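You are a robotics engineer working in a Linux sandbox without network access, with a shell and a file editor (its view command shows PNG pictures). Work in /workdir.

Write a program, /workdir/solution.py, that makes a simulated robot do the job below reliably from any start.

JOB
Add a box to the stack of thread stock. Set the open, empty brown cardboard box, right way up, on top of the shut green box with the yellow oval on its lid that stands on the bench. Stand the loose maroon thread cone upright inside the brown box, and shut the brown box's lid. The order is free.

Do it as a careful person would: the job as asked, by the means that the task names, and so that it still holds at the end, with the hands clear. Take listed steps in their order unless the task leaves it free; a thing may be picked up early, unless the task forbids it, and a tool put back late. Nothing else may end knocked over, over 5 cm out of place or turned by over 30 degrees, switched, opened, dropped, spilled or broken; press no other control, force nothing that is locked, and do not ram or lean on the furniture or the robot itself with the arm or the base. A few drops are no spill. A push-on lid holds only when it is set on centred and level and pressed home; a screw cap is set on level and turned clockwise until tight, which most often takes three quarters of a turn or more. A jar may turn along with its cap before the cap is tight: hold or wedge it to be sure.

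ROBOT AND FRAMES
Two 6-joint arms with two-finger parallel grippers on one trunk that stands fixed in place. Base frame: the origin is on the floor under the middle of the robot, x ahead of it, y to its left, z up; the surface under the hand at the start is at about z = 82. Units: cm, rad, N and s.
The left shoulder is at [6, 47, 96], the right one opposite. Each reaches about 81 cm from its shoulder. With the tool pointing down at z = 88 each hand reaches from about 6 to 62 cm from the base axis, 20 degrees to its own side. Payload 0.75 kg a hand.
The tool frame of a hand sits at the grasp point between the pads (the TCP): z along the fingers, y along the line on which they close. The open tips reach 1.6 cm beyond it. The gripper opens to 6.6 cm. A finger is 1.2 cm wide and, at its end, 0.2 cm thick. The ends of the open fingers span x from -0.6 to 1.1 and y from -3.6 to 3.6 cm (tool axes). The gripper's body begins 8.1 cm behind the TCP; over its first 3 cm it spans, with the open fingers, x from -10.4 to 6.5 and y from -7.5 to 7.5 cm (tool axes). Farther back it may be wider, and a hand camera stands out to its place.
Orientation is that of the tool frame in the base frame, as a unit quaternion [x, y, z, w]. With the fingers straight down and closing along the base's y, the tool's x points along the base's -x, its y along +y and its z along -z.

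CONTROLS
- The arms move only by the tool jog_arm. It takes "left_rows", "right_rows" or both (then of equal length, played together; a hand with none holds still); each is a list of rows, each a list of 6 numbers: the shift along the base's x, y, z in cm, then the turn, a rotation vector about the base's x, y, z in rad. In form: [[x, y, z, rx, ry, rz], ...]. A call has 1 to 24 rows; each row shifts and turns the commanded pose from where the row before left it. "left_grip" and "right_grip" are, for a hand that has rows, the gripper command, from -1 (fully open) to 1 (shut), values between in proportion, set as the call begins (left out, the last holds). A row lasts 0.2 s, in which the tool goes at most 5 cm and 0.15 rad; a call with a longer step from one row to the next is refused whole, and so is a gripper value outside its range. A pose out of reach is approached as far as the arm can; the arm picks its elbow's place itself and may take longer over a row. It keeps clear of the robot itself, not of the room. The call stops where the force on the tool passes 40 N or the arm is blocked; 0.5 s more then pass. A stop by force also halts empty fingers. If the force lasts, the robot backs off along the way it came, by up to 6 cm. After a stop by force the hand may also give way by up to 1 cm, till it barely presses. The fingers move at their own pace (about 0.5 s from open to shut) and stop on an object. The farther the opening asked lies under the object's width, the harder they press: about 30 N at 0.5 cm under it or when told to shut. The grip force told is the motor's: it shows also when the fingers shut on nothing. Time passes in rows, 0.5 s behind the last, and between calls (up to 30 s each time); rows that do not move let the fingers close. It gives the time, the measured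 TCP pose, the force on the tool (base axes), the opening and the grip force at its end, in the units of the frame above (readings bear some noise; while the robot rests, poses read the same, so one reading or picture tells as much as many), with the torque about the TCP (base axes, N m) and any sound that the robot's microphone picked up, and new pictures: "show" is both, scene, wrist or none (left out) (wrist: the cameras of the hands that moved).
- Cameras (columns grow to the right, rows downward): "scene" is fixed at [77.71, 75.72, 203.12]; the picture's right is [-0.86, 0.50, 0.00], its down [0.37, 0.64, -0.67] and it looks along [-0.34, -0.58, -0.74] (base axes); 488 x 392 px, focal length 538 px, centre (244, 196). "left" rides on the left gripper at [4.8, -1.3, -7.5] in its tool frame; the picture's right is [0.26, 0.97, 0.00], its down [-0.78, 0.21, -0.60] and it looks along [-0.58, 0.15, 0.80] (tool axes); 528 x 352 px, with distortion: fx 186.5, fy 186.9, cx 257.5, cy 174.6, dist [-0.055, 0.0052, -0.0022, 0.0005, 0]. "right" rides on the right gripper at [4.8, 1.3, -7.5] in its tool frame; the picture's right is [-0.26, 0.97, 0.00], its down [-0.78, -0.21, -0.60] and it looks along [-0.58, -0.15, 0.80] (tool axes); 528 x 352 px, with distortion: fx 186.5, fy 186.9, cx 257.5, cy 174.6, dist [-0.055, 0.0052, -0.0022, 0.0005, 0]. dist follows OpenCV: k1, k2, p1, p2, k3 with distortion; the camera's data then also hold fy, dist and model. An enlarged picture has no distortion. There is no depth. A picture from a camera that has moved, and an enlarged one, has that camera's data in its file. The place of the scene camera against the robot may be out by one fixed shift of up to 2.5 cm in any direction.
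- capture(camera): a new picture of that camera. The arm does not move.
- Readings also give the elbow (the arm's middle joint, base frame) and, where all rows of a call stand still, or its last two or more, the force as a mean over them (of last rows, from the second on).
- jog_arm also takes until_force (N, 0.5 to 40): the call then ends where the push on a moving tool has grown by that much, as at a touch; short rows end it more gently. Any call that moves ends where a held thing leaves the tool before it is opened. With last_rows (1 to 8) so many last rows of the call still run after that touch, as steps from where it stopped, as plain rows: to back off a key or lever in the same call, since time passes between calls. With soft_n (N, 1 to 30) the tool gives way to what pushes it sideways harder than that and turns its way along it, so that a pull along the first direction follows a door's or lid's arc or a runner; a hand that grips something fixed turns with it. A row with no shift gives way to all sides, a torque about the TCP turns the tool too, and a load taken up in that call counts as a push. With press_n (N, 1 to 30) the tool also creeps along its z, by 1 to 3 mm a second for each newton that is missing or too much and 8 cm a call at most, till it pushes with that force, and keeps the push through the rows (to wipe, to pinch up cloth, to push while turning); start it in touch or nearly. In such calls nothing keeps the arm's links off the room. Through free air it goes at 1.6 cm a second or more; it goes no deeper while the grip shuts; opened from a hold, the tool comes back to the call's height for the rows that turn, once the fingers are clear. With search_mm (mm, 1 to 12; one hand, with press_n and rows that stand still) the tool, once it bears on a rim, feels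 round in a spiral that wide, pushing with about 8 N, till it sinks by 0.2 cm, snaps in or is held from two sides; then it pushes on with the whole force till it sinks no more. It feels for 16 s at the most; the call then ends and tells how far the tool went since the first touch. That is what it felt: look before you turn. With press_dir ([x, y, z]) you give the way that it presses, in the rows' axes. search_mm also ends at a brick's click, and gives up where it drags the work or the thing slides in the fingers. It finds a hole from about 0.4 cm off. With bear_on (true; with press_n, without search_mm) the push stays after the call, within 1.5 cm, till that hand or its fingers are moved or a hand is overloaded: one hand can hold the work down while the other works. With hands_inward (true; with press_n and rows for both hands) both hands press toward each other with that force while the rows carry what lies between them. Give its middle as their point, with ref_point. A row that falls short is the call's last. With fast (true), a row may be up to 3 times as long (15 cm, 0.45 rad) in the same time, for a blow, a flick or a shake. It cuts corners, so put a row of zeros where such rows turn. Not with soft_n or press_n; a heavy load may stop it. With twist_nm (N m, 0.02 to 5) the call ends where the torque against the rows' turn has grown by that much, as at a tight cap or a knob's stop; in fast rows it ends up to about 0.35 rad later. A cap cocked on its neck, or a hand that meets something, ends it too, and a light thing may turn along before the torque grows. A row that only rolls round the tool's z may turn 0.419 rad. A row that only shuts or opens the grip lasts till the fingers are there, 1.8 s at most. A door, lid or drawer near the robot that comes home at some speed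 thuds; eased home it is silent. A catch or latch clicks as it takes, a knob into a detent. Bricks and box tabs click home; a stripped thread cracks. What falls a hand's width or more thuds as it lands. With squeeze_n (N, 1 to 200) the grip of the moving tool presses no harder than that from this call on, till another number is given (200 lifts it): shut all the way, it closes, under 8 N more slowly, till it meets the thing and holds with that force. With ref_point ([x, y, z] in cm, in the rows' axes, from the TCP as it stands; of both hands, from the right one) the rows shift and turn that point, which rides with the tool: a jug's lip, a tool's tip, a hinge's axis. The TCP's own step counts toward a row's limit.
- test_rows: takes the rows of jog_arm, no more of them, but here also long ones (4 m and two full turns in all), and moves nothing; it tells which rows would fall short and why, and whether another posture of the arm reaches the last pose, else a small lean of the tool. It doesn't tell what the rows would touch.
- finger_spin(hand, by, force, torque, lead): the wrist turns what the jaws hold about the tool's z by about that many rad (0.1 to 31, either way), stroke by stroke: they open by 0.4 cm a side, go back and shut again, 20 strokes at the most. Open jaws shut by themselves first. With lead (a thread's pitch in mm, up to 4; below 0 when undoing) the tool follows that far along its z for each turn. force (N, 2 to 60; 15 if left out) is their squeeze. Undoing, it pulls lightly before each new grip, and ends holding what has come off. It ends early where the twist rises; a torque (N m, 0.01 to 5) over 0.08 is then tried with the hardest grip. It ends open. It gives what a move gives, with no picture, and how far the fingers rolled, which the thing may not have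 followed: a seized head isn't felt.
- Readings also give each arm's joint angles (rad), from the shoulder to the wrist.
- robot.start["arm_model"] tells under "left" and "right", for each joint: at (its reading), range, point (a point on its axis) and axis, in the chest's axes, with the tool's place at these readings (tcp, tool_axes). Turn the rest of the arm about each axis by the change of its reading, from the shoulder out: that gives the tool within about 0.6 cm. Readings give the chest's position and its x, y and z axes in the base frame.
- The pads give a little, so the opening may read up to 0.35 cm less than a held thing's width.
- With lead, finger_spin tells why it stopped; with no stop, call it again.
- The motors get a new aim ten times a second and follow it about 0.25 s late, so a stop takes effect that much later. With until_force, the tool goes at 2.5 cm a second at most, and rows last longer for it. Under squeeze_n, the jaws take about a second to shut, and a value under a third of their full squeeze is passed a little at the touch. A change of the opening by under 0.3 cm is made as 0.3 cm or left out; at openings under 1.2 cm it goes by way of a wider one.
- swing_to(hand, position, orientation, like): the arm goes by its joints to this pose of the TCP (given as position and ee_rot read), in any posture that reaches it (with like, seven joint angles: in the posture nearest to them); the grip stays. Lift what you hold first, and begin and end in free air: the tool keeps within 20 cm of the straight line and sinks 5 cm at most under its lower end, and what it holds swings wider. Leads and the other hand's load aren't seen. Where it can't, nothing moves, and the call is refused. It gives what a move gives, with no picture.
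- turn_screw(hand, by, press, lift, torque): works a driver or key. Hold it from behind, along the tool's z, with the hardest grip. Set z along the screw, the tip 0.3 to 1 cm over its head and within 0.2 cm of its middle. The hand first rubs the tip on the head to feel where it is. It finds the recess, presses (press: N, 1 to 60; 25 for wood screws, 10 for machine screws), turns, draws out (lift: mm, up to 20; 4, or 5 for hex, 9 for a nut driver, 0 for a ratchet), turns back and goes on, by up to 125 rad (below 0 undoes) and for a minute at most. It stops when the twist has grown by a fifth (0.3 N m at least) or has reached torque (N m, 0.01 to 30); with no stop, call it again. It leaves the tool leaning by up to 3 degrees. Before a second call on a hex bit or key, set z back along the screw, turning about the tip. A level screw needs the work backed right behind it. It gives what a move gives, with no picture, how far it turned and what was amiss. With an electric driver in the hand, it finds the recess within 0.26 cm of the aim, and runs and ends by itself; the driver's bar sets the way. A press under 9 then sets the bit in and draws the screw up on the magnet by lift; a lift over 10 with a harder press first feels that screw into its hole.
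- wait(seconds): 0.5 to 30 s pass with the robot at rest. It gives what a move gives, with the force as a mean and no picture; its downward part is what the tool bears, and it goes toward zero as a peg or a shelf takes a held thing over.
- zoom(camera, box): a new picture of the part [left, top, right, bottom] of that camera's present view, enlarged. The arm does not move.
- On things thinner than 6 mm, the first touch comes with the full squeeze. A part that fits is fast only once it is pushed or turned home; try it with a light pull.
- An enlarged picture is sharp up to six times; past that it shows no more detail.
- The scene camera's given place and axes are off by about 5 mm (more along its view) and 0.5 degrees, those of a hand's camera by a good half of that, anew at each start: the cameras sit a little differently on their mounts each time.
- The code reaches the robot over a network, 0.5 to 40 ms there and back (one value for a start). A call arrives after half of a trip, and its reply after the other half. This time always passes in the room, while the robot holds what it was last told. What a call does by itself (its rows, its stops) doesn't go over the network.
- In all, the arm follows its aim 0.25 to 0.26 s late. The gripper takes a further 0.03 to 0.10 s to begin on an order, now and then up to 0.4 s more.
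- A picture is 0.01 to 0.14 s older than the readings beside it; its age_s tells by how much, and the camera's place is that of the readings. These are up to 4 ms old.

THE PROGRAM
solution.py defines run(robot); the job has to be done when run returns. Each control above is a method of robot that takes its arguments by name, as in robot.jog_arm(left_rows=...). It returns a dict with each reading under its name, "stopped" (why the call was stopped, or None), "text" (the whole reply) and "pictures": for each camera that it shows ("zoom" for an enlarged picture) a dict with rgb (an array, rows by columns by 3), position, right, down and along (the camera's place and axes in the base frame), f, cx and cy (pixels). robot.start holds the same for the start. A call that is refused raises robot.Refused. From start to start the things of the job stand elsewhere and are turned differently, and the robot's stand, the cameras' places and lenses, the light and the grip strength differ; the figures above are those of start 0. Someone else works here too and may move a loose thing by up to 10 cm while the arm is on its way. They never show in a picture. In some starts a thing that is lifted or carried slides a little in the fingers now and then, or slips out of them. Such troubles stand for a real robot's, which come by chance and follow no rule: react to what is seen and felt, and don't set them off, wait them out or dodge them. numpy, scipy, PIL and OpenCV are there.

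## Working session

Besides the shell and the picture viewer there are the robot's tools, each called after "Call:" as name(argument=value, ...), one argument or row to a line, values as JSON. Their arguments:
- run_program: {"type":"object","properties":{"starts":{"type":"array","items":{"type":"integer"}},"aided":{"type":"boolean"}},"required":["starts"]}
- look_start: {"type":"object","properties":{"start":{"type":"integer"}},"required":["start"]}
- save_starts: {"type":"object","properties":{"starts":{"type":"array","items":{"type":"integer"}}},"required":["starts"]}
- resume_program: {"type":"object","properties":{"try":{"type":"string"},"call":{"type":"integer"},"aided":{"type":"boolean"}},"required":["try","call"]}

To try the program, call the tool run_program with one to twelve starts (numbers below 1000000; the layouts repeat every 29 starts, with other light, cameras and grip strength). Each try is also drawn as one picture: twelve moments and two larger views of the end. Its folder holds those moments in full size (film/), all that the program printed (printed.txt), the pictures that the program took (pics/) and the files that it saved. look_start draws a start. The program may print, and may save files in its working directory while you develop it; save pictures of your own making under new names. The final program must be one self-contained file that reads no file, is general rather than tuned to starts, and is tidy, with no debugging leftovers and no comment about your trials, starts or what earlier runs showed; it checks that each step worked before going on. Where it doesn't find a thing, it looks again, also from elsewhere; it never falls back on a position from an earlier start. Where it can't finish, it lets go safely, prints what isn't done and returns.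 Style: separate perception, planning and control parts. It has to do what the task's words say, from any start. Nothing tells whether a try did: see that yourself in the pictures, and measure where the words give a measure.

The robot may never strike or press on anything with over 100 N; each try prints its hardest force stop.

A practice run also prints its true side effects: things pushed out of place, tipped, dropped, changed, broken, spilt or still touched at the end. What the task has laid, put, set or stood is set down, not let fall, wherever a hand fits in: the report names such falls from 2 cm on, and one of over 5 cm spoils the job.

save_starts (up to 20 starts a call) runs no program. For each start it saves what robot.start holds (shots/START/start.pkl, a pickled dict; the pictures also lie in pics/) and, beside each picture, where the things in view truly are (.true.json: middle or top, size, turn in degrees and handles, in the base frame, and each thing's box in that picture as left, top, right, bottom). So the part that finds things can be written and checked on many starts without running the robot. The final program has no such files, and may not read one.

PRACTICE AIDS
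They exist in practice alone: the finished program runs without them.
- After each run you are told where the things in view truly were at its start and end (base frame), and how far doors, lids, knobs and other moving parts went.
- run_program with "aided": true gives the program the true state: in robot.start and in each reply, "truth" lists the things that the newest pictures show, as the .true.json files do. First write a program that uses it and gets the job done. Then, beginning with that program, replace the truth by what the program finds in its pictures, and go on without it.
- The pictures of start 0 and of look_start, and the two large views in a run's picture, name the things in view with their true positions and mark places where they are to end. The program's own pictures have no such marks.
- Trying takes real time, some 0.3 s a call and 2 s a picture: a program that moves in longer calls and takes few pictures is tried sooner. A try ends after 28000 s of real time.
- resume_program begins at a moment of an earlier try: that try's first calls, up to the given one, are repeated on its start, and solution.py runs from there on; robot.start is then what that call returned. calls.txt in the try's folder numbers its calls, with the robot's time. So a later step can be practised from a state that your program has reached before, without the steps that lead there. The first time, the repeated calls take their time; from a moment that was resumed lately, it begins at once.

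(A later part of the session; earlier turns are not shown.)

```bash
cd /workdir && wc -l src/* dev/*.py && cat src/a_head.py src/b_perception.py
```

```text
   117 src/a_head.py
   379 src/b_perception.py
    84 src/bb_eyes.py
   371 src/c_planning.py
   122 src/d_control.py
   405 src/e_job.py
    38 dev/basic.py
     5 dev/build.py
     5 dev/ed.py
    47 dev/feas.py
    13 dev/feas2.py
    31 dev/feas3.py
     7 dev/fits.py
    22 dev/g1.py
    12 dev/mont.py
    47 dev/proto.py
    47 dev/pv.py
     7 dev/show.py
    14 dev/t1.py
     8 dev/t10.py
    13 dev/t11.py
    27 dev/t12.py
    22 dev/t2.py
    17 dev/t3.py
    24 dev/t4.py
     9 dev/t5.py
    24 dev/t6.py
    35 dev/t7.py
    18 dev/t8.py
    16 dev/t9.py
    93 dev/trace.py
    26 dev/x1.py
    10 dev/x2.py
  2115 total
"""Stack the open brown box on the green box, stand the maroon cone in it and shut its lid.

Parts: geometry, perception, planning, control, and the job that ties them together.
Lengths are in cm, angles in degrees unless a name says otherwise.
"""
import itertools
from collections import namedtuple

import cv2
import numpy as np
from scipy.ndimage import maximum_filter
from scipy.spatial.transform import Rotation

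# ======================================================================================
# Geometry
# ======================================================================================

UP = np.array([0.0, 0.0, 1.0])
BENCH_Z = 82.0

# The frame of a thing lies in the middle of its underside. The brown box has its x toward
# the front, away from the hinge; both boxes are long in y.
BROWN = np.array([6.0, 10.0, 9.7])      # half width, half length, height
GREEN = np.array([6.25, 13.0, 11.8])
WALL = 0.3
HINGE = np.array([-6.0, 0.0, 9.8])
LID_LENGTH = 12.15
FLAP = np.array([11.8, 9.4, -1.85])     # a corner of the tuck flap, in the lid's frame
LID_OPEN = 110.0
CONE_HEIGHT = 8.7
CONE_PROFILE = np.array([[0.0, 2.15], [0.6, 2.25], [6.9, 1.7], [7.3, 0.9], [8.7, 0.85]])  # z, radius

# Cuts through a finger, in the tool frame: z, least and greatest x, outer y beyond the pad.
FINGER = np.array([[1.6, -0.3, 0.8, 0.2], [0.0, -0.7, 1.3, 0.8], [-1.3, -1.1, 1.7, 1.3],
                   [-2.6, -1.5, 2.2, 1.9], [-4.0, -2.0, 3.2, 2.4], [-5.3, -2.3, 3.4, 2.7],
                   [-6.6, -2.3, 2.8, 2.8], [-8.0, -1.7, 2.5, 2.8]])
FULL_OPEN = 6.6


def about(axis, degrees):
    return Rotation.from_euler(axis, degrees, degrees=True).as_matrix()


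def from_rotvec(vector):
    return Rotation.from_rotvec(vector).as_matrix()


def to_rotvec(matrix):
    return Rotation.from_matrix(matrix).as_rotvec()


def norm(vectors):
    return np.linalg.norm(vectors, axis=-1)


def unit(vectors):
    return vectors / np.maximum(norm(vectors), 1e-9)[..., None]


def wrap(degrees, period=360.0):
    return (degrees + period / 2) % period - period / 2


def heading(vector):
    return float(np.degrees(np.arctan2(vector[1], vector[0])))


def turn_between(a, b):
    """The smallest rotation that takes direction a to direction b."""
    axis = np.cross(a, b)
    return from_rotvec(unit(axis) * np.arctan2(norm(axis), a @ b))


class Pose:
    """A place p and a rotation R."""

    def __init__(self, p, R=np.eye(3)):
        self.p, self.R = np.array(p, float), R

    def __call__(self, points):
        return np.asarray(points, float) @ self.R.T + self.p

    def __matmul__(self, other):
        return Pose(self(other.p), self.R @ other.R)

    def inverse(self):
        return Pose(-self.R.T @ self.p, self.R.T)

    def shifted(self, shift):
        return Pose(self.p + shift, self.R)

    def raised(self, height):
        return self.shifted(height * UP)

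    def turned(self, R, pivot):
        return Pose(pivot + R @ (self.p - pivot), R @ self.R)

    def levelled(self, z=None):
        return standing(self.p[0], self.p[1], self.p[2] if z is None else z, self.yaw)

    @property
    def yaw(self):
        return heading(turn_between(self.R[:, 2], UP) @ self.R[:, 0])

    @property
    def tilt(self):
        return float(np.degrees(np.arccos(np.clip(self.R[2, 2], -1, 1))))


def standing(x, y, z, yaw=0.0):
    return Pose([x, y, z], about('z', yaw))


def lid_frame(angle):
    """The lid in the brown box's frame, with x from the hinge to the free edge."""
    return Pose(HINGE, about('y', -angle))


# ======================================================================================
# Perception
# ======================================================================================

Fit = namedtuple('Fit', 'pose score seen surprise', defaults=[0.0])


def sample(image, uv):
    """Bilinear samples of an image at pixel places of any shape."""
    flat = uv.reshape(-1, 2).astype(np.float32)
    count = len(flat)
    flat = np.resize(flat, (-(-count // 1024), 1024, 2))
    values = cv2.remap(image, flat, None, cv2.INTER_LINEAR, borderMode=cv2.BORDER_CONSTANT)
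    return values.reshape((-1,) + image.shape[2:])[:count].reshape(uv.shape[:-1] + image.shape[2:])


def circle(count):
    angles = np.linspace(0, 2 * np.pi, count + 1)
    return np.stack([np.cos(angles), np.sin(angles), 0 * angles], 1)


def rectangle(half_x, half_y):
    return np.array([[1, 1, 0], [-1, 1, 0], [-1, -1, 0], [1, -1, 0], [1, 1, 0]]) * [half_x, half_y, 0]


class View:
    """A picture, its camera, and the part of it that the robot does not hide."""

    def __init__(self, picture, correction=Pose([0, 0, 0])):
        self.rgb = np.asarray(picture['rgb'])
        self.origin = correction(picture['position'])
        self.axes = unit(np.array([picture[key] for key in ('right', 'down', 'along')], float))
        self.axes = self.axes @ correction.R.T
        self.focal = np.array([picture['f'], picture.get('fy', picture['f'])], float)
        self.centre = np.array([picture['cx'], picture['cy']], float) - 0.5
        self.dist = picture.get('dist')
        self.size = np.array(self.rgb.shape[1::-1])
        self.free = np.zeros(self.rgb.shape[:2], np.float32)
        self.free[2:-2, 2:-2] = 1
        log = np.log(cv2.GaussianBlur(self.rgb.astype(np.float32), (0, 0), 0.7) + 12)
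        self.light = log.mean(2)
        self.red = log[..., 0] - log[..., 1]
        self.yellow = log[..., 1] - log[..., 2]
        self.fields = {}

    def project(self, points):
        local = (points - self.origin) @ self.axes.T
        depth = np.maximum(local[..., 2], 0.35 * norm(local) + 1e-6)
        x, y = local[..., 0] / depth, local[..., 1] / depth
        if self.dist is not None:
            k1, k2, p1, p2, k3 = self.dist
            r2 = x * x + y * y
            gain = 1 + r2 * (k1 + r2 * (k2 + r2 * k3))
            x, y = (x * gain + 2 * p1 * x * y + p2 * (r2 + 2 * x * x),
                    y * gain + p1 * (r2 + 2 * y * y) + 2 * p2 * x * y)
        return np.stack([x, y], -1) * self.focal + self.centre

    def scale(self, point):
        """Pixels per cm at a point."""
        return self.focal[0] / np.maximum(norm(point - self.origin), 3.0)

    def typical(self, image):
        return np.median(image[self.free > 0]) if self.free.any() else np.median(image)

    def hide(self, points, margin=4):
        """Leave out the part of the picture that the hull of these points covers."""
        hull = cv2.convexHull(np.round(self.project(points)).astype(np.int32))
        cv2.fillConvexPoly(self.free, hull, 0)
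        cv2.polylines(self.free, [hull], True, 0, 2 * margin + 1)

    def hide_balls(self, centres, radii):
        for centre, uv, radius in zip(centres, self.project(centres), radii):
            cv2.circle(self.free, (int(uv[0]), int(uv[1])), int(radius * self.scale(centre)), 0, -1)

    def edges(self, blur):
        """Edge direction (as a doubled angle) times a saturating strength, for each pixel."""
        blur = round(2 * max(blur, 0.5)) / 2
        if blur not in self.fields:
            if 'sharp' not in self.fields:
                image = np.dstack([self.light, 3 * self.red, 2 * self.yellow])
                gx, gy = (cv2.Scharr(cv2.GaussianBlur(image, (0, 0), 0.6), -1, dx, 1 - dx) / 32
                          for dx in (1, 0))
                tensor = cv2.GaussianBlur(np.dstack([(gx * gx - gy * gy).sum(2), 2 * (gx * gy).sum(2),
                                                     (gx * gx + gy * gy).sum(2)]), (0, 0), 0.8)
                floor = 5 * self.typical(tensor[..., 2]) + 1e-5
                self.fields['sharp'] = tensor[..., :2] / (tensor[..., 2:] + floor)
            field = self.fields['sharp'] * self.free[..., None]
            self.fields[blur] = cv2.GaussianBlur(field, (0, 0), blur) if blur > 0.5 else field
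        return self.fields[blur]


class Shape:
    """Edges of a thing as short strokes, and the flat panels that can hide them."""

    slack = 0.25    # how far real edges stray from the model's
    doubt = 20      # strokes counted as missed, so that a few lucky ones do not make a fit

    def __init__(self, brown=False):
        self.brown = brown
        self.points, self.tangents, self.panels = np.zeros((0, 3)), np.zeros((0, 3)), []

    def add_curve(self, points):
        self.points = np.vstack([self.points, (points[1:] + points[:-1]) / 2])
        self.tangents = np.vstack([self.tangents, unit(np.diff(points, axis=0))])

    def add_lines(self, corners):
        for a, b in zip(corners[:-1], corners[1:]):
            self.add_curve(np.linspace(a, b, int(np.ceil(norm(np.subtract(b, a)))) + 1))

    def add_panel(self, corner, side_a, side_b):
        sides = np.array([side_a, side_b, unit(np.cross(side_a, side_b))], float)
        self.panels.append((np.array(corner, float), np.linalg.inv(sides)))

    def add_walls(self, half_x, half_y, height):
        ring = rectangle(half_x, half_y)
        for a, b in zip(ring[:-1], ring[1:]):
            self.add_panel(a, b - a, height * UP)

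    def add_corners(self, half_x, half_y, bottom, top):
        """The edges of a box, but for those round its top."""
        ring = rectangle(half_x, half_y)
        self.add_lines(ring + bottom * UP)
        for corner in ring[:-1]:
            self.add_lines([corner + bottom * UP, corner + top * UP])

    def visible(self, points, eye):
        """Which of these points are seen from the eye; both are in the thing's frame."""
        clear = np.ones(len(points), bool)
        for corner, to_panel in self.panels:
            a, b = (points - corner) @ to_panel, (eye - corner) @ to_panel
            crossing = (a[:, 2] * b[2] < 0) & (np.abs(a[:, 2]) > 0.05)
            hit = a + (b - a) * (a[:, 2] / (a[:, 2] - b[2] + 1e-12))[:, None]
            clear &= ~(crossing & (np.abs(hit[:, :2] - 0.5) < 0.5).all(1))
        return clear

    def strokes(self, eye):
        keep = self.visible(self.points, eye)
        return self.points[keep], self.tangents[keep]


def brown_shape(lid):
    shape = Shape(brown=True)
    x, y, z = BROWN
    shape.add_walls(x - WALL / 2, y - WALL / 2, z)
    shape.add_corners(x + 0.05, y + 0.05, 0, z)
    shape.add_corners(x - WALL, y - WALL, WALL, z)
    shape.add_lines(rectangle(x - 0.1, y - 0.05) + (z + 0.1) * UP)
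    frame, y = lid_frame(lid), y + 0.15
    corners = frame([[0, -y, 0.1], [LID_LENGTH, -y, 0.15], [LID_LENGTH, y, 0.15], [0, y, 0.1]])
    clear_of_rim = 0.6 / (LID_LENGTH * np.sin(np.radians(np.clip(lid, 0.1, 90))))
    if clear_of_rim < 1:
        ends = corners[[0, 3]] + clear_of_rim * (corners[[1, 2]] - corners[[0, 3]])
        shape.add_lines([ends[0], corners[1], corners[2], ends[1]])
    shape.add_panel(corners[0], corners[1] - corners[0], corners[3] - corners[0])
    flap = frame(FLAP * [[1, -1, 0], [1, -1, 1], [1, 1, 1], [1, 1, 0]])
    if lid > 10:
        shape.add_lines(flap)
        shape.add_panel(flap[0], flap[1] - flap[0], flap[3] - flap[0])
    return shape


def green_shape():
    shape = Shape()
    x, y, z = GREEN
    shape.add_walls(x, y, z)
    shape.add_corners(x, y, 0, z)
    shape.add_lines(rectangle(x, y) + z * UP)
    shape.add_panel([-x, -y, z], [2 * x, 0, 0], [0, 2 * y, 0])
    shape.add_curve(circle(48) * [4.05, 8.55, 0] + z * UP)
    for side in (-x, x):
        shape.add_curve(circle(48)[:, ::-1] * [0, 8.4, 3.7] + [side, 0, 5.8])
    return shape


class ConeShape:
    """The cone's outline and rims, which depend on where it is seen from."""

    slack = 0.08
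    doubt = 10
    brown = False

    def strokes(self, eye):
        shape = Shape()
        ring = circle(20) @ about('z', heading(eye)).T
        far = np.hypot(eye[0], eye[1])
        (z0, r0), (z1, r1), (z2, r2), (z3, r3), (z4, r4) = CONE_PROFILE
        slope = (r1 - r2) / (z2 - z1)
        limb = np.degrees(np.arccos(np.clip((r1 - slope * (eye[2] - z1)) / max(far, 1e-6), -1, 1)))
        for angle in (limb, -limb):
            out = about('z', heading(eye) + angle)[:, 0]
            shape.add_curve(np.linspace(r1 * out + z1 * UP, r2 * out + z2 * UP, 13))
        near = int(np.clip(limb / 18, 2, 8))
        near_arc = np.vstack([ring[-near - 1:-1], ring[:near + 1]])
        far_arc = ring[near + 1:-near - 1]
        shape.add_curve(near_arc * r0 + z0 * UP)
        shape.add_curve(near_arc * r1 + z1 * UP)
        shape.add_curve(far_arc * r2 + z2 * UP)
        shape.add_curve(near_arc[::2] * r3 + z3 * UP)
        shape.add_curve(ring * (r4 - 0.1) + z4 * UP)
        return shape.points, shape.tangents


def cone_hull():
    return np.vstack([circle(12) * radius + z * UP for z, radius in CONE_PROFILE])


def hide_fingers(view, tool, opening):
    for side in (-1, 1):
        cuts = np.array([[[x, side * (opening / 2 + y), z] for x in (x0, x1) for y in (0, y1)]
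                         for z, x0, x1, y1 in FINGER])
        for pair in zip(cuts[:-1], cuts[1:]):
            view.hide(tool(np.vstack(pair)), 7)


def stroke_pixels(view, points, tangents):
    """Where strokes lie in the picture, and their normals there."""
    uv = view.project(points)
    along = unit(view.project(points + 0.1 * tangents) - uv)
    return uv, along[..., ::-1] * [-1, 1]


def edge_response(field, uv, normals):
    value = sample(field, uv)
    nx, ny = normals[..., 0], normals[..., 1]
    return value[..., 0] * (nx * nx - ny * ny) + value[..., 1] * 2 * nx * ny


def grid(centre, radius, step):
    ticks = np.arange(-radius, radius + step / 2, step)
    return centre + np.stack(np.meshgrid(ticks, ticks, [0.0], indexing='ij'), -1)[:, :, 0]


def best_peaks(scores, count, width=3):
    peaks = np.argwhere(scores == maximum_filter(scores, width, mode='nearest'))
    return peaks[np.argsort(-scores[tuple(peaks.T)])[:count]]


def grid_search(view, shape, guess, radius, turns, count):
    """The most promising poses that the guess can be slid and turned to on its level."""
    step = max(radius / 20, 2.5 * shape.slack, 0.4)
    centre = guess.p
    places = grid(centre, radius, step)[:, :, None]
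    rotations = [about('z', turn) @ guess.R for turn in turns]
    field = view.edges(0.6 * step * view.scale(centre))
    scores = []
    for R in rotations:
        points, tangents = shape.strokes((view.origin - centre) @ R)
        uv, normals = stroke_pixels(view, places + points[::2] @ R.T, tangents[::2] @ R.T)
        scores.append(edge_response(field, uv, normals).sum(-1) / np.sqrt(uv.shape[-2]))
    return [Pose(places[i, j, 0], rotations[k]) for k, i, j in best_peaks(np.array(scores), count)]


class Belief:
    """Where a thing is expected, and by how much it may seem off: in place, height and bearing,
    and by a swing about a pivot, as when the hand that bears the camera or the thing is skewed."""

    def __init__(self, pose, place, bearing, height=0.05, swing=0.5, pivot=None):
        self.pose, self.place, self.bearing = pose, place, bearing
        lever = np.zeros(3) if pivot is None else pose.p - pivot
        self.swings = np.hstack([np.cross(np.eye(3), lever), np.eye(3)])
        self.swing = np.radians(swing)
        own = np.r_[place, place, height, np.radians([0.2, 0.2, bearing])]
        self.arguments = height, swing, pivot
        self.stiffness = np.linalg.inv(np.diag(own ** 2) + self.swing ** 2 * self.swings.T @ self.swings)

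    def moved(self, pose, place=None, bearing=None):
        return Belief(pose, place or self.place, bearing or self.bearing, *self.arguments)

    def offset(self, pose):
        return np.r_[pose.p - self.pose.p, to_rotvec(pose.R @ self.pose.R.T)]

    def surprise(self, pose):
        return float(self.offset(pose) @ self.stiffness @ self.offset(pose))

    def swing_shown(self, pose):
        """The likeliest swing, given that the thing appears in this pose."""
        return from_rotvec(self.swing ** 2 * self.swings @ self.stiffness @ self.offset(pose))


def merit(fit):
    return fit.score - 0.004 * fit.surprise


def refine(view, shape, pose, belief):
    """Pull a pose onto the picture's edges, as far as the belief lets it go."""
    field = view.edges(0)
    for reach in np.geomspace(5 * shape.slack, 0.8 * shape.slack, 14):
        points, tangents = shape.strokes(pose.inverse()(view.origin))
        points = pose(points)
        uv, normals = stroke_pixels(view, points, tangents @ pose.R.T)
        scale = view.scale(points)
        width = np.maximum(reach * scale, 1.2)
        steps = np.linspace(-2.5, 2.5, 41)
        offsets = steps * width[:, None]
        profile = edge_response(field, uv[:, None] + offsets[..., None] * normals[:, None], normals[:, None])
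        weight = np.maximum(profile, 0) ** 3 * np.exp(-0.5 * steps ** 2)
        pull = (weight * offsets).sum(1) / (weight.sum(1) + 1e-9)
        trust = weight.max(1) / (weight.max(1) + 0.1) / ((1 + 2 * shape.slack * scale) ** 2 + 0.1 * width ** 2)
        moves = [np.broadcast_to(axis, points.shape) for axis in np.eye(3)]
        moves += [np.cross(axis, points - pose.p) for axis in np.eye(3)]
        slope = np.stack([((view.project(points + 0.01 * move) - uv) * normals).sum(1) / 0.01
                          for move in moves], 1)
        step = np.linalg.solve(slope.T * trust @ slope + belief.stiffness,
                               slope.T @ (trust * pull) - belief.stiffness @ belief.offset(pose))
        pose = Pose(pose.p + step[:3], from_rotvec(step[3:]) @ pose.R)
    return judge(view, shape, pose)._replace(surprise=belief.surprise(pose))


def judge(view, shape, pose):
    """How well the edges in view bear a pose out, and how many cm of edge are in view."""
    points, tangents = shape.strokes(pose.inverse()(view.origin))
    points = pose(points)
    uv, normals = stroke_pixels(view, points, tangents @ pose.R.T)
    free = sample(view.free, uv) > 0.9
    offsets = np.linspace(-1, 1, 7) * np.maximum(shape.slack * view.scale(points), 1.0)[:, None]
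    profile = edge_response(view.edges(0), uv[:, None] + offsets[..., None] * normals[:, None],
                            normals[:, None])
    return Fit(pose, float(profile.max(1)[free].sum() / (free.sum() + shape.doubt)), int(free.sum()))


def maroon_contrast(view, places, R):
    """How much more maroon than its surroundings a cone's body would be, at each place."""
    maroon = np.minimum(view.red - view.yellow, 2 * view.red + 0.1)
    maroon = np.maximum(maroon - view.typical(maroon), 0)
    layers = np.dstack([maroon * view.free, view.free])
    axis = places[..., None, :] + np.linspace(1.5, 6, 7)[:, None] * R[:, 2]
    across = unit(np.cross(R[:, 2], view.origin - axis))
    front = np.cross(across, R[:, 2])

    def mean(offsets, forward):
        total = sum(sample(layers, view.project(axis + offset * across + forward * front)).mean(-2)
                    for offset in offsets) / len(offsets)
        return total[..., 0] / np.maximum(total[..., 1], 0.5)

    return mean((-1.2, -0.6, 0.0, 0.6, 1.2), 1.3) - mean((-3.8, -3.0, 3.0, 3.8), 0.0)


def looks_green(view, pose):
    """Whether most of a brown box's outline would be filled with green."""
    ticks = np.linspace(-0.8, 0.8, 5)
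    uv = view.project(pose(np.array(list(itertools.product(ticks, ticks, (0.2, 0.5, 0.8)))) * BROWN))
    red = sample(view.red, uv)[sample(view.free, uv) > 0.9]
    return len(red) > 20 and np.percentile(red, 35) < view.typical(view.red) - 0.13


def locate(view, shape, belief, radius=0.0, turn=0, count=6):
    """The best fit of a shape. With a radius the thing may lie anywhere within it and within
    that turn; without, it keeps to the belief."""
    seeds = [belief.pose] + grid_search(view, shape, belief.pose, radius or 1.5 + 2 * belief.place,
                                        np.arange(-(turn or 6), (turn or 6) + 1, 6), count)
    fits = [refine(view, shape, seed, belief.moved(seed, 4, 10) if radius else belief) for seed in seeds]
    return max((fit._replace(score=0.0) if shape.brown and looks_green(view, fit.pose) else fit
                for fit in fits), key=merit)


def lid_angle(view, pose):
    """The brown box's lid angle that the most edges bear out."""
    def support(angle):
        fit = judge(view, brown_shape(angle), pose)
        return fit.score * (fit.seen + Shape.doubt) - 0.4 * fit.seen
    return float(max(range(0, 131, 2), key=support))


def locate_cone(view, belief, radius, turns=(0,)):
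    """The best fit of the cone, by outline and colour, near a standing or lying guess."""
    places = grid(belief.pose.p, radius, 0.6)
    rotations = [about('z', turn) @ belief.pose.R for turn in turns]
    contrast = np.array([maroon_contrast(view, places, R) for R in rotations])
    best = Fit(belief.pose, 0.0, 0)
    for k, i, j in best_peaks(contrast, 2 + len(turns) // 4, (3, 7, 7)):
        if contrast[k, i, j] < 0.08:
            break
        seed = belief.moved(Pose(places[i, j], rotations[k]))
        fit = locate(view, ConeShape(), seed, 2.4, 12 if len(turns) > 1 else 0, 4)
        colour = min(maroon_contrast(view, fit.pose.p, fit.pose.R) / 0.2, 1.0)
        if fit.score * colour > best.score:
            best = fit._replace(score=float(fit.score * colour))
    return best
```

```bash
cd /workdir && cat src/bb_eyes.py src/c_planning.py
```

```text
class Eyes:
    """Takes pictures and finds the things of the job in them."""

    FOUND = 0.42    # the least score of a fit that is believed

    def __init__(self, robot, arms):
        self.robot, self.arms = robot, arms
        self.wide = View(robot.start['pictures']['scene'])
        self.scene_error = np.zeros(3)

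    def correct_scene(self, error):
        """Take note that things appear shifted by this much more in the scene camera."""
        self.scene_error = self.scene_error + error
        self.wide.origin = self.wide.origin - error

    def scene(self, centre, radius):
        size = self.wide.size
        half = np.minimum(radius * self.wide.scale(centre) * size / size[1], size / 2)
        middle = np.clip(self.wide.project(centre), half, size - half)
        box = np.clip(np.r_[middle - half, middle + half], 0, np.r_[size, size])
        picture = self.robot.zoom(camera='scene', box=box.tolist())['pictures']['zoom']
        view = View(picture, Pose(-self.scene_error))
        for arm in self.arms:
            centres, radii = arm.reach.balls(arm.tool, hand_balls(arm.side, arm.opening))
            view.hide_balls(centres, radii + 0.8)
        return view

    def wrist(self, arm, cone_hold=None):
        picture = self.robot.capture(camera=arm.side)['pictures'][arm.side]
        view = View(picture, Pose([0, 0, 0]).turned(arm.skew, arm.tool.p))
        hide_fingers(view, arm.tool, arm.opening)
        if cone_hold is not None:
            view.hide((arm.tool @ cone_hold)(cone_hull()), 8)
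        return view

    @staticmethod
    def spread(view):
        """How far a standing thing may seem off its place, level and bearing in this view."""
        return [5, 5, 0.05, 0.6, 0.6, 10] if view.dist is None else [5, 5, 0.9, 3.5, 3.5, 10]

    def believed(self, fit):
        return fit.pose if fit.score >= self.FOUND else None

    def track(self, view, shape, guess, radius, turn, spread=None):
        """Find a box near a guess, and make sure that no better fit lies next to it."""
        spread = spread or self.spread(view)
        fit = locate(view, shape, guess, spread, radius, turn, 8 + int(radius + turn / 20))
        if norm(fit.pose.p - guess.p) > radius / 2:
            again = locate(view, shape, Pose([*fit.pose.p[:2], guess.p[2]], fit.pose.R), spread, 6, 12)
            fit = max(fit, again, key=lambda candidate: candidate.score)
        return fit

    def confirm(self, view, shape, guess):
        """Touch up a pose that was measured from close by a moment ago."""
        fit = refine(view, shape, guess, guess, [0.6, 0.6, 0.4, 1.2, 1.2, 1.5])
        return self.believed(fit)

    def search_scene(self, shape, spots, levels, turn):
        """Search round some spots for a box, and confirm the best fit in a close picture."""
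        fits = []
        for x, y in spots:
            view = self.scene(np.array([x, y, BENCH_Z + 8]), 38)
            fits += [self.track(view, shape, standing(x, y, z, 270), 24, turn) for z in levels]
            if max(fit.score for fit in fits) > 0.6:
                break
        guess = max(fits, key=lambda fit: fit.score).pose
        view = self.scene(guess([0, 0, 8]), 22)
        return self.believed(self.track(view, shape, guess, 7, 18))

    def level_by(self, arm, seen):
        """Correct a hand's skew by a thing that stands level; gives the thing's pose after that."""
        R = turn_between(seen.R[:, 2], UP)
        arm.correct_skew(R)
        return seen.turned(R, arm.tool.p)

    def standing_cone(self, view, place, radius):
        return self.believed(locate_cone(view, Pose(place), self.spread(view), radius))

    def held_cone(self, arm, hold):
        """The cone's pose in the tool frame, or None if it is not in the fingers."""
        fit = locate_cone(self.wrist(arm), arm.tool @ hold, [1, 1, 1, 6, 6, 6], 1.5)
        return arm.tool.inverse() @ fit.pose if self.believed(fit) else None


# ======================================================================================
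# Planning
# ======================================================================================

Block = namedtuple('Block', 'pose half')
Transfer = namedtuple('Transfer', 'grasp goal')

STACK_SETBACK = 2.3     # the brown box sits this much toward the green box's near end
PINCH_HEIGHT = 8.3
PINCH_OPENING = 4.2
CONE_GRIP_HEIGHT = 7.1
CONE_RELEASE_OPENING = 4.4
CARRY_GAP = 4.0
ENTRY_RISE = 11.5


def tool_rotation(azimuth, lean):
    """Fingers that lean from straight down toward an azimuth, the camera on the low side."""
    return about('z', azimuth) @ about('y', 180 - lean)


def blend(a, b, share):
    return Pose(a.p + share * (b.p - a.p), from_rotvec(share * to_rotvec(b.R @ a.R.T)) @ a.R)


def steps_between(a, b, length, radians):
    return int(np.ceil(max(norm(b.p - a.p) / length, norm(to_rotvec(b.R @ a.R.T)) / radians, 1e-3)))


def hand_balls(side, opening):
    """The hand as balls in the tool frame: rows of x, y, z and radius."""
    balls = [(x, sign * (opening / 2 + y), z, 0.0) for sign in (-1, 1)
             for z, x0, x1, y in FINGER for x in (x0, (x0 + x1) / 2, x1)]
    balls += [(x, y, -9.35, 1.5) for y in np.linspace(-6.3, 6.3, 7) for x in (-0.6, 1.3)]
    balls += [(x, y, z, 2.0) for y in (-0.8, 0.8) for x, z in ((-7.5, -13.5), (-9.5, -12.6))]
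    camera_y = -1.3 if side == 'left' else 1.3
    balls += [(5.4, camera_y, -8.3, 1.4), (3.5, camera_y, -9.0, 0.6), (-0.7, 0, -12.5, 3.0),
              (-5, 0, -13.5, 1.5), (0, 0, -16.5, 3.5), (0, 0, -20, 3.8)]
    return np.array(balls)


def cone_balls(hold):
    return np.array([[*hold([0, 0, z]), radius] for z, radius in ((1.6, 2.5), (4.5, 2.1), (7.0, 1.8))])


def brown_blocks(box, lid):
    """The walls of the brown box, and last its lid and the lid's flap."""
    x, y, z = BROWN - [WALL / 2, WALL / 2, 0]
    blocks = [Block(box @ Pose([sign * x, 0, z / 2]), [WALL / 2, BROWN[1], z / 2]) for sign in (-1, 1)]
    blocks += [Block(box @ Pose([0, sign * y, z / 2]), [BROWN[0], WALL / 2, z / 2]) for sign in (-1, 1)]
    flap = box @ lid_frame(lid)
    return blocks + [Block(flap @ Pose([LID_LENGTH / 2, 0, 0]), [6.1, 10.1, 0.2]),
                     Block(flap @ Pose([LID_LENGTH - 0.4, 0, -0.8]), [0.3, 9.8, 0.8])]


def solid_block(pose, size):
    return Block(pose @ Pose([0, 0, size[2] / 2]), size * [1, 1, 0.5])


BENCH = Block(Pose([0, 0, BENCH_Z - 5]), [200, 200, 5])


def gap(centres, radii, blocks):
    """The least distance between some balls and some blocks."""
    least = np.inf
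    for pose, half in blocks:
        out = np.abs((centres - pose.p) @ pose.R) - half
        least = min(least, (norm(np.maximum(out, 0)) + np.minimum(out.max(1), 0) - radii).min())
    return least


class Reach:
    """What one arm can reach, and the room that it takes up."""

    EASY, LIMIT, UTMOST = 52.0, 57.0, 58.2      # from shoulder to wrist

    def __init__(self, side, start):
        model = start['arm_model'][side]
        chest = Pose(start['chest position'], np.array(start['chest axes'], float).T)
        self.side = side
        self.shoulder, elbow, wrist = chest(model['point'])[[1, 3, 5]]
        self.upper, self.fore = norm(elbow - self.shoulder), norm(wrist - elbow)
        self.hand = norm(chest(model['tcp']) - wrist)

    def wrist(self, tool):
        return tool.p - self.hand * tool.R[:, 2]

    def stretch(self, tool):
        return norm(self.wrist(tool) - self.shoulder)

    def outward(self, point):
        return unit((point - self.shoulder) * [1, 1, 0])

    def elbow(self, wrist):
        line = wrist - self.shoulder
        length = np.clip(norm(line), 5.0, self.upper + self.fore - 0.1)
        rise = np.arcsin(unit(line)[2]) + np.arccos(
            (self.upper ** 2 + length ** 2 - self.fore ** 2) / (2 * self.upper * length))
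        return self.shoulder + self.upper * (np.cos(rise) * self.outward(wrist) + np.sin(rise) * UP)

    def strain(self, tool):
        """0 for an easy pose; over 1 where the arm is stretched or a joint is near its end."""
        wrist = self.wrist(tool)
        forearm = unit(wrist - self.elbow(wrist))
        out = self.outward(wrist)
        level = np.array([-out[1], out[0], 0.0])
        bend_axis = unit(np.cross(forearm, tool.R[:, 2]))
        bend, twist, roll = np.arccos(np.clip(
            [forearm @ tool.R[:, 2], level @ bend_axis, bend_axis @ tool.R[:, 1]], -1, 1))
        stretch = norm(wrist - self.shoulder)
        return max(0.0, (stretch - self.EASY) / (self.LIMIT - self.EASY), (26 - stretch) / 6,
                   (bend - 1.95) / 0.2, (0.5 - bend) / 0.25, (twist - 1.5) / 0.5, (roll - 2.5) / 0.35,
                   (0.3 - out[0]) / 0.5)

    def drawn_in(self, tool, limit=LIMIT):
        """The pose, shifted level toward the shoulder as far as the reach demands."""
        line = self.wrist(tool) - self.shoulder
        excess = np.hypot(line[0], line[1]) - np.sqrt(max(limit ** 2 - line[2] ** 2, 100.0))
        return tool.shifted(-max(excess, 0.0) * self.outward(self.wrist(tool)))

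    def leaned_out(self, tool, limit=LIMIT):
        """The pose, turned about its grasp point as far as the reach demands."""
        axis = unit(np.cross(tool.R[:, 2], tool.p - self.shoulder))
        for angle in np.radians(np.arange(0, 41)):
            pose = Pose(tool.p, from_rotvec(angle * axis) @ tool.R)
            if self.stretch(pose) <= limit:
                break
        return pose

    def balls(self, tool, carried):
        """Centres and radii of the given balls on the tool, and of the arm."""
        wrist = self.wrist(tool)
        elbow = self.elbow(wrist)
        arm = np.vstack([np.linspace(wrist, elbow, 11)[1:], np.linspace(elbow, self.shoulder, 7)])
        return np.vstack([tool(carried[:, :3]), arm]), np.r_[carried[:, 3], np.full(len(arm), 3.2)]

    def clearance(self, tools, carried, blocks):
        centres, radii = zip(*(self.balls(tool, carried) for tool in tools))
        return gap(np.vstack(centres), np.concatenate(radii), blocks)

    def facing_out(self, azimuth, distance, z, lean=0.0):
        spot = self.shoulder * [1, 1, 0] + about('z', azimuth) @ [distance, 0, z]
        return Pose(spot, tool_rotation(azimuth, lean))


def route(reach, start, goal, carried, blocks, detours=()):
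    """Waypoints to the goal: straight, over the top or by a detour, whichever keeps clearest."""
    def lifted(pose, z):
        return reach.drawn_in(pose.raised(max(z - pose.p[2], 0)), reach.LIMIT - 1)

    def cost(waypoints):
        total = len(waypoints)
        for a, b in zip([start] + waypoints, waypoints):
            count = steps_between(a, b, 2.0, 0.12)
            for share in np.arange(1, count + 1) / count:
                tool = reach.drawn_in(blend(a, b, share), reach.UTMOST)
                room = reach.clearance([tool], carried, blocks)
                total += 0.3 + max(4 - room, 0) ** 3 + 20 * max(reach.strain(tool) - 1, 0)
        return total

    home = reach.facing_out(heading(goal.p - reach.shoulder), 26, BENCH_Z + 31, 15)
    options = [[goal]] + [list(detour) + [goal] for detour in detours]
    for z in BENCH_Z + np.array([19, 27, 33, 39]):
        options += [[lifted(start, z), goal], [lifted(goal, z), goal],
                    [lifted(start, z), lifted(goal, z), goal],
                    [lifted(start, z), home, lifted(goal, z), goal]]
    return min(options, key=cost)


def viewing_poses(reach, spot, azimuths):
    """Poses high over the bench from which the hand's camera takes in the place round a spot."""
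    poses = []
    for azimuth in azimuths:
        place = spot * [1, 1, 0] + about('z', azimuth) @ [-13, 0, BENCH_Z + 30]
        poses.append(reach.drawn_in(Pose(place, tool_rotation(azimuth, 18)), reach.EASY + 2))
    return [pose for pose in poses if reach.strain(pose) < 1]


def pinch_viewpoint(reach, pinch, blocks):
    """A pose above and behind a pinch from which the whole box is seen."""
    azimuth = heading(np.cross(pinch.R[:, 1], UP))
    place = pinch.p + about('z', azimuth) @ [-9, 0, 13]
    balls = hand_balls(reach.side, FULL_OPEN)
    for _ in range(8):
        pose = reach.drawn_in(Pose(place, tool_rotation(azimuth, 28)), reach.LIMIT - 1)
        if reach.clearance([pose], balls, blocks) > 3.5:
            break
        place = place + 1.5 * UP
    return pose


def pinch_standoff(reach, pinch):
    """A pose just short of a pinch, with the camera still clear of the box's rim."""
    slant = pinch.R[:, 2] * [1, 1, 0]
    return reach.drawn_in(pinch.raised(6.5).shifted(-unit(slant) * max(16 * norm(slant) - 6.5, 0)), reach.UTMOST)


def parking_pose(reach, eye, sights):
    """A resting pose in which the arm hides least of the given points from the eye."""
    outward = 1 if reach.side == 'left' else -1
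    lines = np.vstack([np.linspace(point, eye, 40) for point in sights])

    def merit(tool):
        centres, radii = reach.balls(tool, hand_balls(reach.side, FULL_OPEN))
        return min((norm(centres[:, None] - lines) - radii[:, None]).min(), 6.0)

    return max((reach.facing_out(outward * azimuth, distance, BENCH_Z + 30)
                for azimuth in (0, 15, 30) for distance in (24, 19)), key=merit)


def stack_pose(green):
    """Where the brown box goes: in line with the green box, its hinge toward the left arm."""
    yaw = 270 + wrap(green.yaw - 270, 180)
    return standing(*green.p[:2], green.p[2] + GREEN[2], yaw) @ Pose([0, -STACK_SETBACK, 0])


def wall_grasps(side, lid):
    """Pinches on the brown box's walls that clear its lid, each with its drawback."""
    options = []
    for lean in range(-10, 61, 5):
        for end, x in itertools.product((-1, 1), (-2.7, -2.0, -1.3, -0.6, 0.8)):
            spot = [x, end * (BROWN[1] - WALL / 2), PINCH_HEIGHT]
            options.append((Pose(spot, tool_rotation(180, lean)), 0.12 * abs(x + 0.7)))
        for azimuth, y in itertools.product((-90, 90), (-3, 0, 3)):
            spot = [BROWN[0] - WALL / 2, y, PINCH_HEIGHT]
            options.append((Pose(spot, tool_rotation(azimuth, lean)), 0.1 * abs(y)))
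    balls = hand_balls(side, PINCH_OPENING)
    blocks = brown_blocks(Pose([0, 0, 0]), lid)
    grasps = []
    for grasp, drawback in options:
        centres = grasp(balls[:, :3])
        lid_room, wall_room = (gap(centres, balls[:, 3], part) for part in (blocks[4:], blocks[:4]))
        if lid_room > 1.5 and wall_room > 0.35:
            grasps.append((grasp, drawback + 0.2 * max(3.5 - lid_room, 0) + 0.5 * max(1.5 - wall_room, 0)))
    return grasps


def plan_transfer(reach, box, lid, green):
    """How to pinch the brown box and where to take it: onto the green box or, if no single
    grasp reaches both places, first to a handier place on the bench."""
    grasps = wall_grasps(reach.side, lid)
    drawbacks = np.array([drawback for _, drawback in grasps])
    balls = hand_balls(reach.side, PINCH_OPENING)
    blocks = [solid_block(green, GREEN)]

    def costs(pose):
        values = []
        for grasp, _ in grasps:
            tool = pose @ grasp
            strain = max(reach.strain(tool), reach.strain(tool.raised(CARRY_GAP - 1)))
            room = reach.clearance([tool], balls, blocks) if strain < 1.5 else 0.0
            values.append(strain ** 2 + 30 * max(strain - 1, 0) + 3 * max(2 - room, 0) ** 2)
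        return np.array(values)

    goal = stack_pose(green)
    here, there = costs(box) + drawbacks, costs(goal)
    best = np.argmin(here + there)
    plans = [((here + there)[best], Transfer(grasps[best][0], goal))]
    if plans[0][0] > 2.5:
        for x, y, yaw in itertools.product((0, 4), (-24, -29), range(160, 281, 20)):
            rest = standing(green.p[0] + x, green.p[1] + y, BENCH_Z, yaw)
            between = costs(rest)
            best = np.argmin(here + between)
            total = 2.0 + (here + between)[best] + (between + drawbacks + there).min()
            plans.append((total, Transfer(grasps[best][0], rest)))
    return min(plans, key=lambda plan: plan[0])[1]


def carry_waypoints(reach, start, end, height):
    """Tool poses that lift a load to a height, draw it toward the arm and take it over the end."""
    top = start.raised(max(height - start.p[2], 2.5))
    lift = top.p[2] - start.p[2]
    if lift < 6:
        return [reach.drawn_in(top), Pose([*end.p[:2], top.p[2]], end.R)]
    top = reach.drawn_in(top.shifted(-3 * reach.outward(top.p)), reach.LIMIT - 3)
    return [start.raised(2.5), top, Pose([*end.p[:2], top.p[2]], end.R)]


def cone_hold(lean):
    """The cone in the tool frame when it is taken with this lean."""
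    return Pose([0, 0, CONE_GRIP_HEIGHT], tool_rotation(0, lean)).inverse()


def entry_poses(reach, inside, rise):
    """Tool poses from above the box down to the pose inside it."""
    return [reach.leaned_out(inside.raised(height)) for height in np.linspace(rise, 0, 6)]


def doorstep(reach, box, above):
    """A pose just outside the box's near end, from which the hand comes in past the lid."""
    x, _, z = box.inverse()(above.p)
    return reach.leaned_out(Pose(box([x + 1, -BROWN[1] - 7, z + 1]), above.R))


def around_lid(box, start, goal):
    """Detours that lead round the near end of the open lid."""
    corners = [[(-15, -21, 20)], [(-15, -21, 20), (-3, -21, 20)], [(-7, -21, 20)], [(-5, -20, 24), (-15, -19, 22)]]
    return [[Pose(box(corner), blend(start, goal, (k + 1) / (len(way) + 1)).R) for k, corner in enumerate(way)]
            for way in corners]


def plan_insertion(reach, box, lid, holds):
    """Of the given holds on the cone, the one that enters the box best, and the cone's pose."""
    hand = hand_balls(reach.side, CONE_RELEASE_OPENING)
    blocks = brown_blocks(box, lid)

    def merit(hold, cone, rise):
        tool = cone @ hold.inverse()
        strain = reach.strain(tool)
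        if strain > 1.6:
            return -np.inf
        poses = entry_poses(reach, tool, rise) if rise else [reach.leaned_out(tool)]
        room = reach.clearance(poses, np.vstack([hand, cone_balls(hold)]), blocks)
        return min(room, 2.2) - 0.25 * strain ** 2 - 2.5 * max(strain - 1, 0)

    options = [(hold, box @ standing(x, y, WALL, turn)) for hold, x, y, turn in
               itertools.product(holds, np.arange(-1, 2.1, 0.5), range(-6, 2), range(10, 111, 10))]
    options.sort(key=lambda option: -merit(*option, 0))
    best = max(options[:60], key=lambda option: merit(*option, ENTRY_RISE))
    return best if merit(*best, ENTRY_RISE) > -3 else None


def plan_cone_grasp(reach, cone, leans, blocks):
    """A tool pose on the standing cone, with the earliest of the leans that has room."""
    balls = hand_balls(reach.side, FULL_OPEN)
    ahead = heading(cone - reach.shoulder)

    def cost(option):
        rank, turn, tool = option
        poses = [tool, tool.raised(3), tool.raised(7)]
        strain = max(reach.strain(pose) for pose in poses)
        room = reach.clearance(poses, balls, blocks)
        return (3 * rank + abs(turn) / 100 + strain ** 2 + 30 * max(strain - 1, 0)
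                + max(3 - room, 0) ** 2 + 30 * max(0.8 - room, 0))

    return min(((rank, turn, Pose(cone + CONE_GRIP_HEIGHT * UP, tool_rotation(ahead + turn, lean)))
                for rank, lean in enumerate(leans) for turn in range(-90, 91, 10)), key=cost)[2]


def backstop_pose(box):
    """Open fingertips against the box's front wall, which keep it from tipping under the lid."""
    R = box.R @ tool_rotation(180, 60)
    return Pose(box([BROWN[0] + 0.1, -2, 7.0]) - 1.6 * R[:, 2], R)


def plan_lid_sweep(reach, box, lid):
    """Poses of the shut fingers whose tips push the lid over from behind, down to the rim.
    The tips slide toward the hinge on the way, so that their drag holds the box down."""
    body = hand_balls(reach.side, 0.0)
    body = body[body[:, 2] < -2]
    angles = np.r_[np.arange(lid + 22, 14, -9.0), 12.0]

    def poses(y, turn, last_lean):
        tools = []
        for angle in angles:
            R = box.R @ tool_rotation(turn, np.interp(angle, [30, 100], [last_lean, 62]))
            tip = (box @ lid_frame(angle))([np.interp(angle, [20, 50, 115], [9.5, 8.3, 9.8]), y, 0.5])
            tools.append(Pose(tip - 1.6 * R[:, 2], R))
        return tools

    def cost(option):
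        tools = poses(*option)
        strain = max(reach.strain(tool) for tool in tools)
        room = min(reach.clearance([tool], body, brown_blocks(box, min(angle, lid)))
                   for tool, angle in zip(tools[::3], angles[::3]))
        y, turn, last_lean = option
        return (strain ** 2 + 30 * max(strain - 1, 0) + max(1.2 - room, 0) * 5
                + abs(y + 2) / 10 + abs(turn) / 60 + abs(last_lean - 40) / 40)

    return poses(*min(itertools.product((-2, -4), (0, 15, 30), (40, 47, 54, 60)), key=cost))
```

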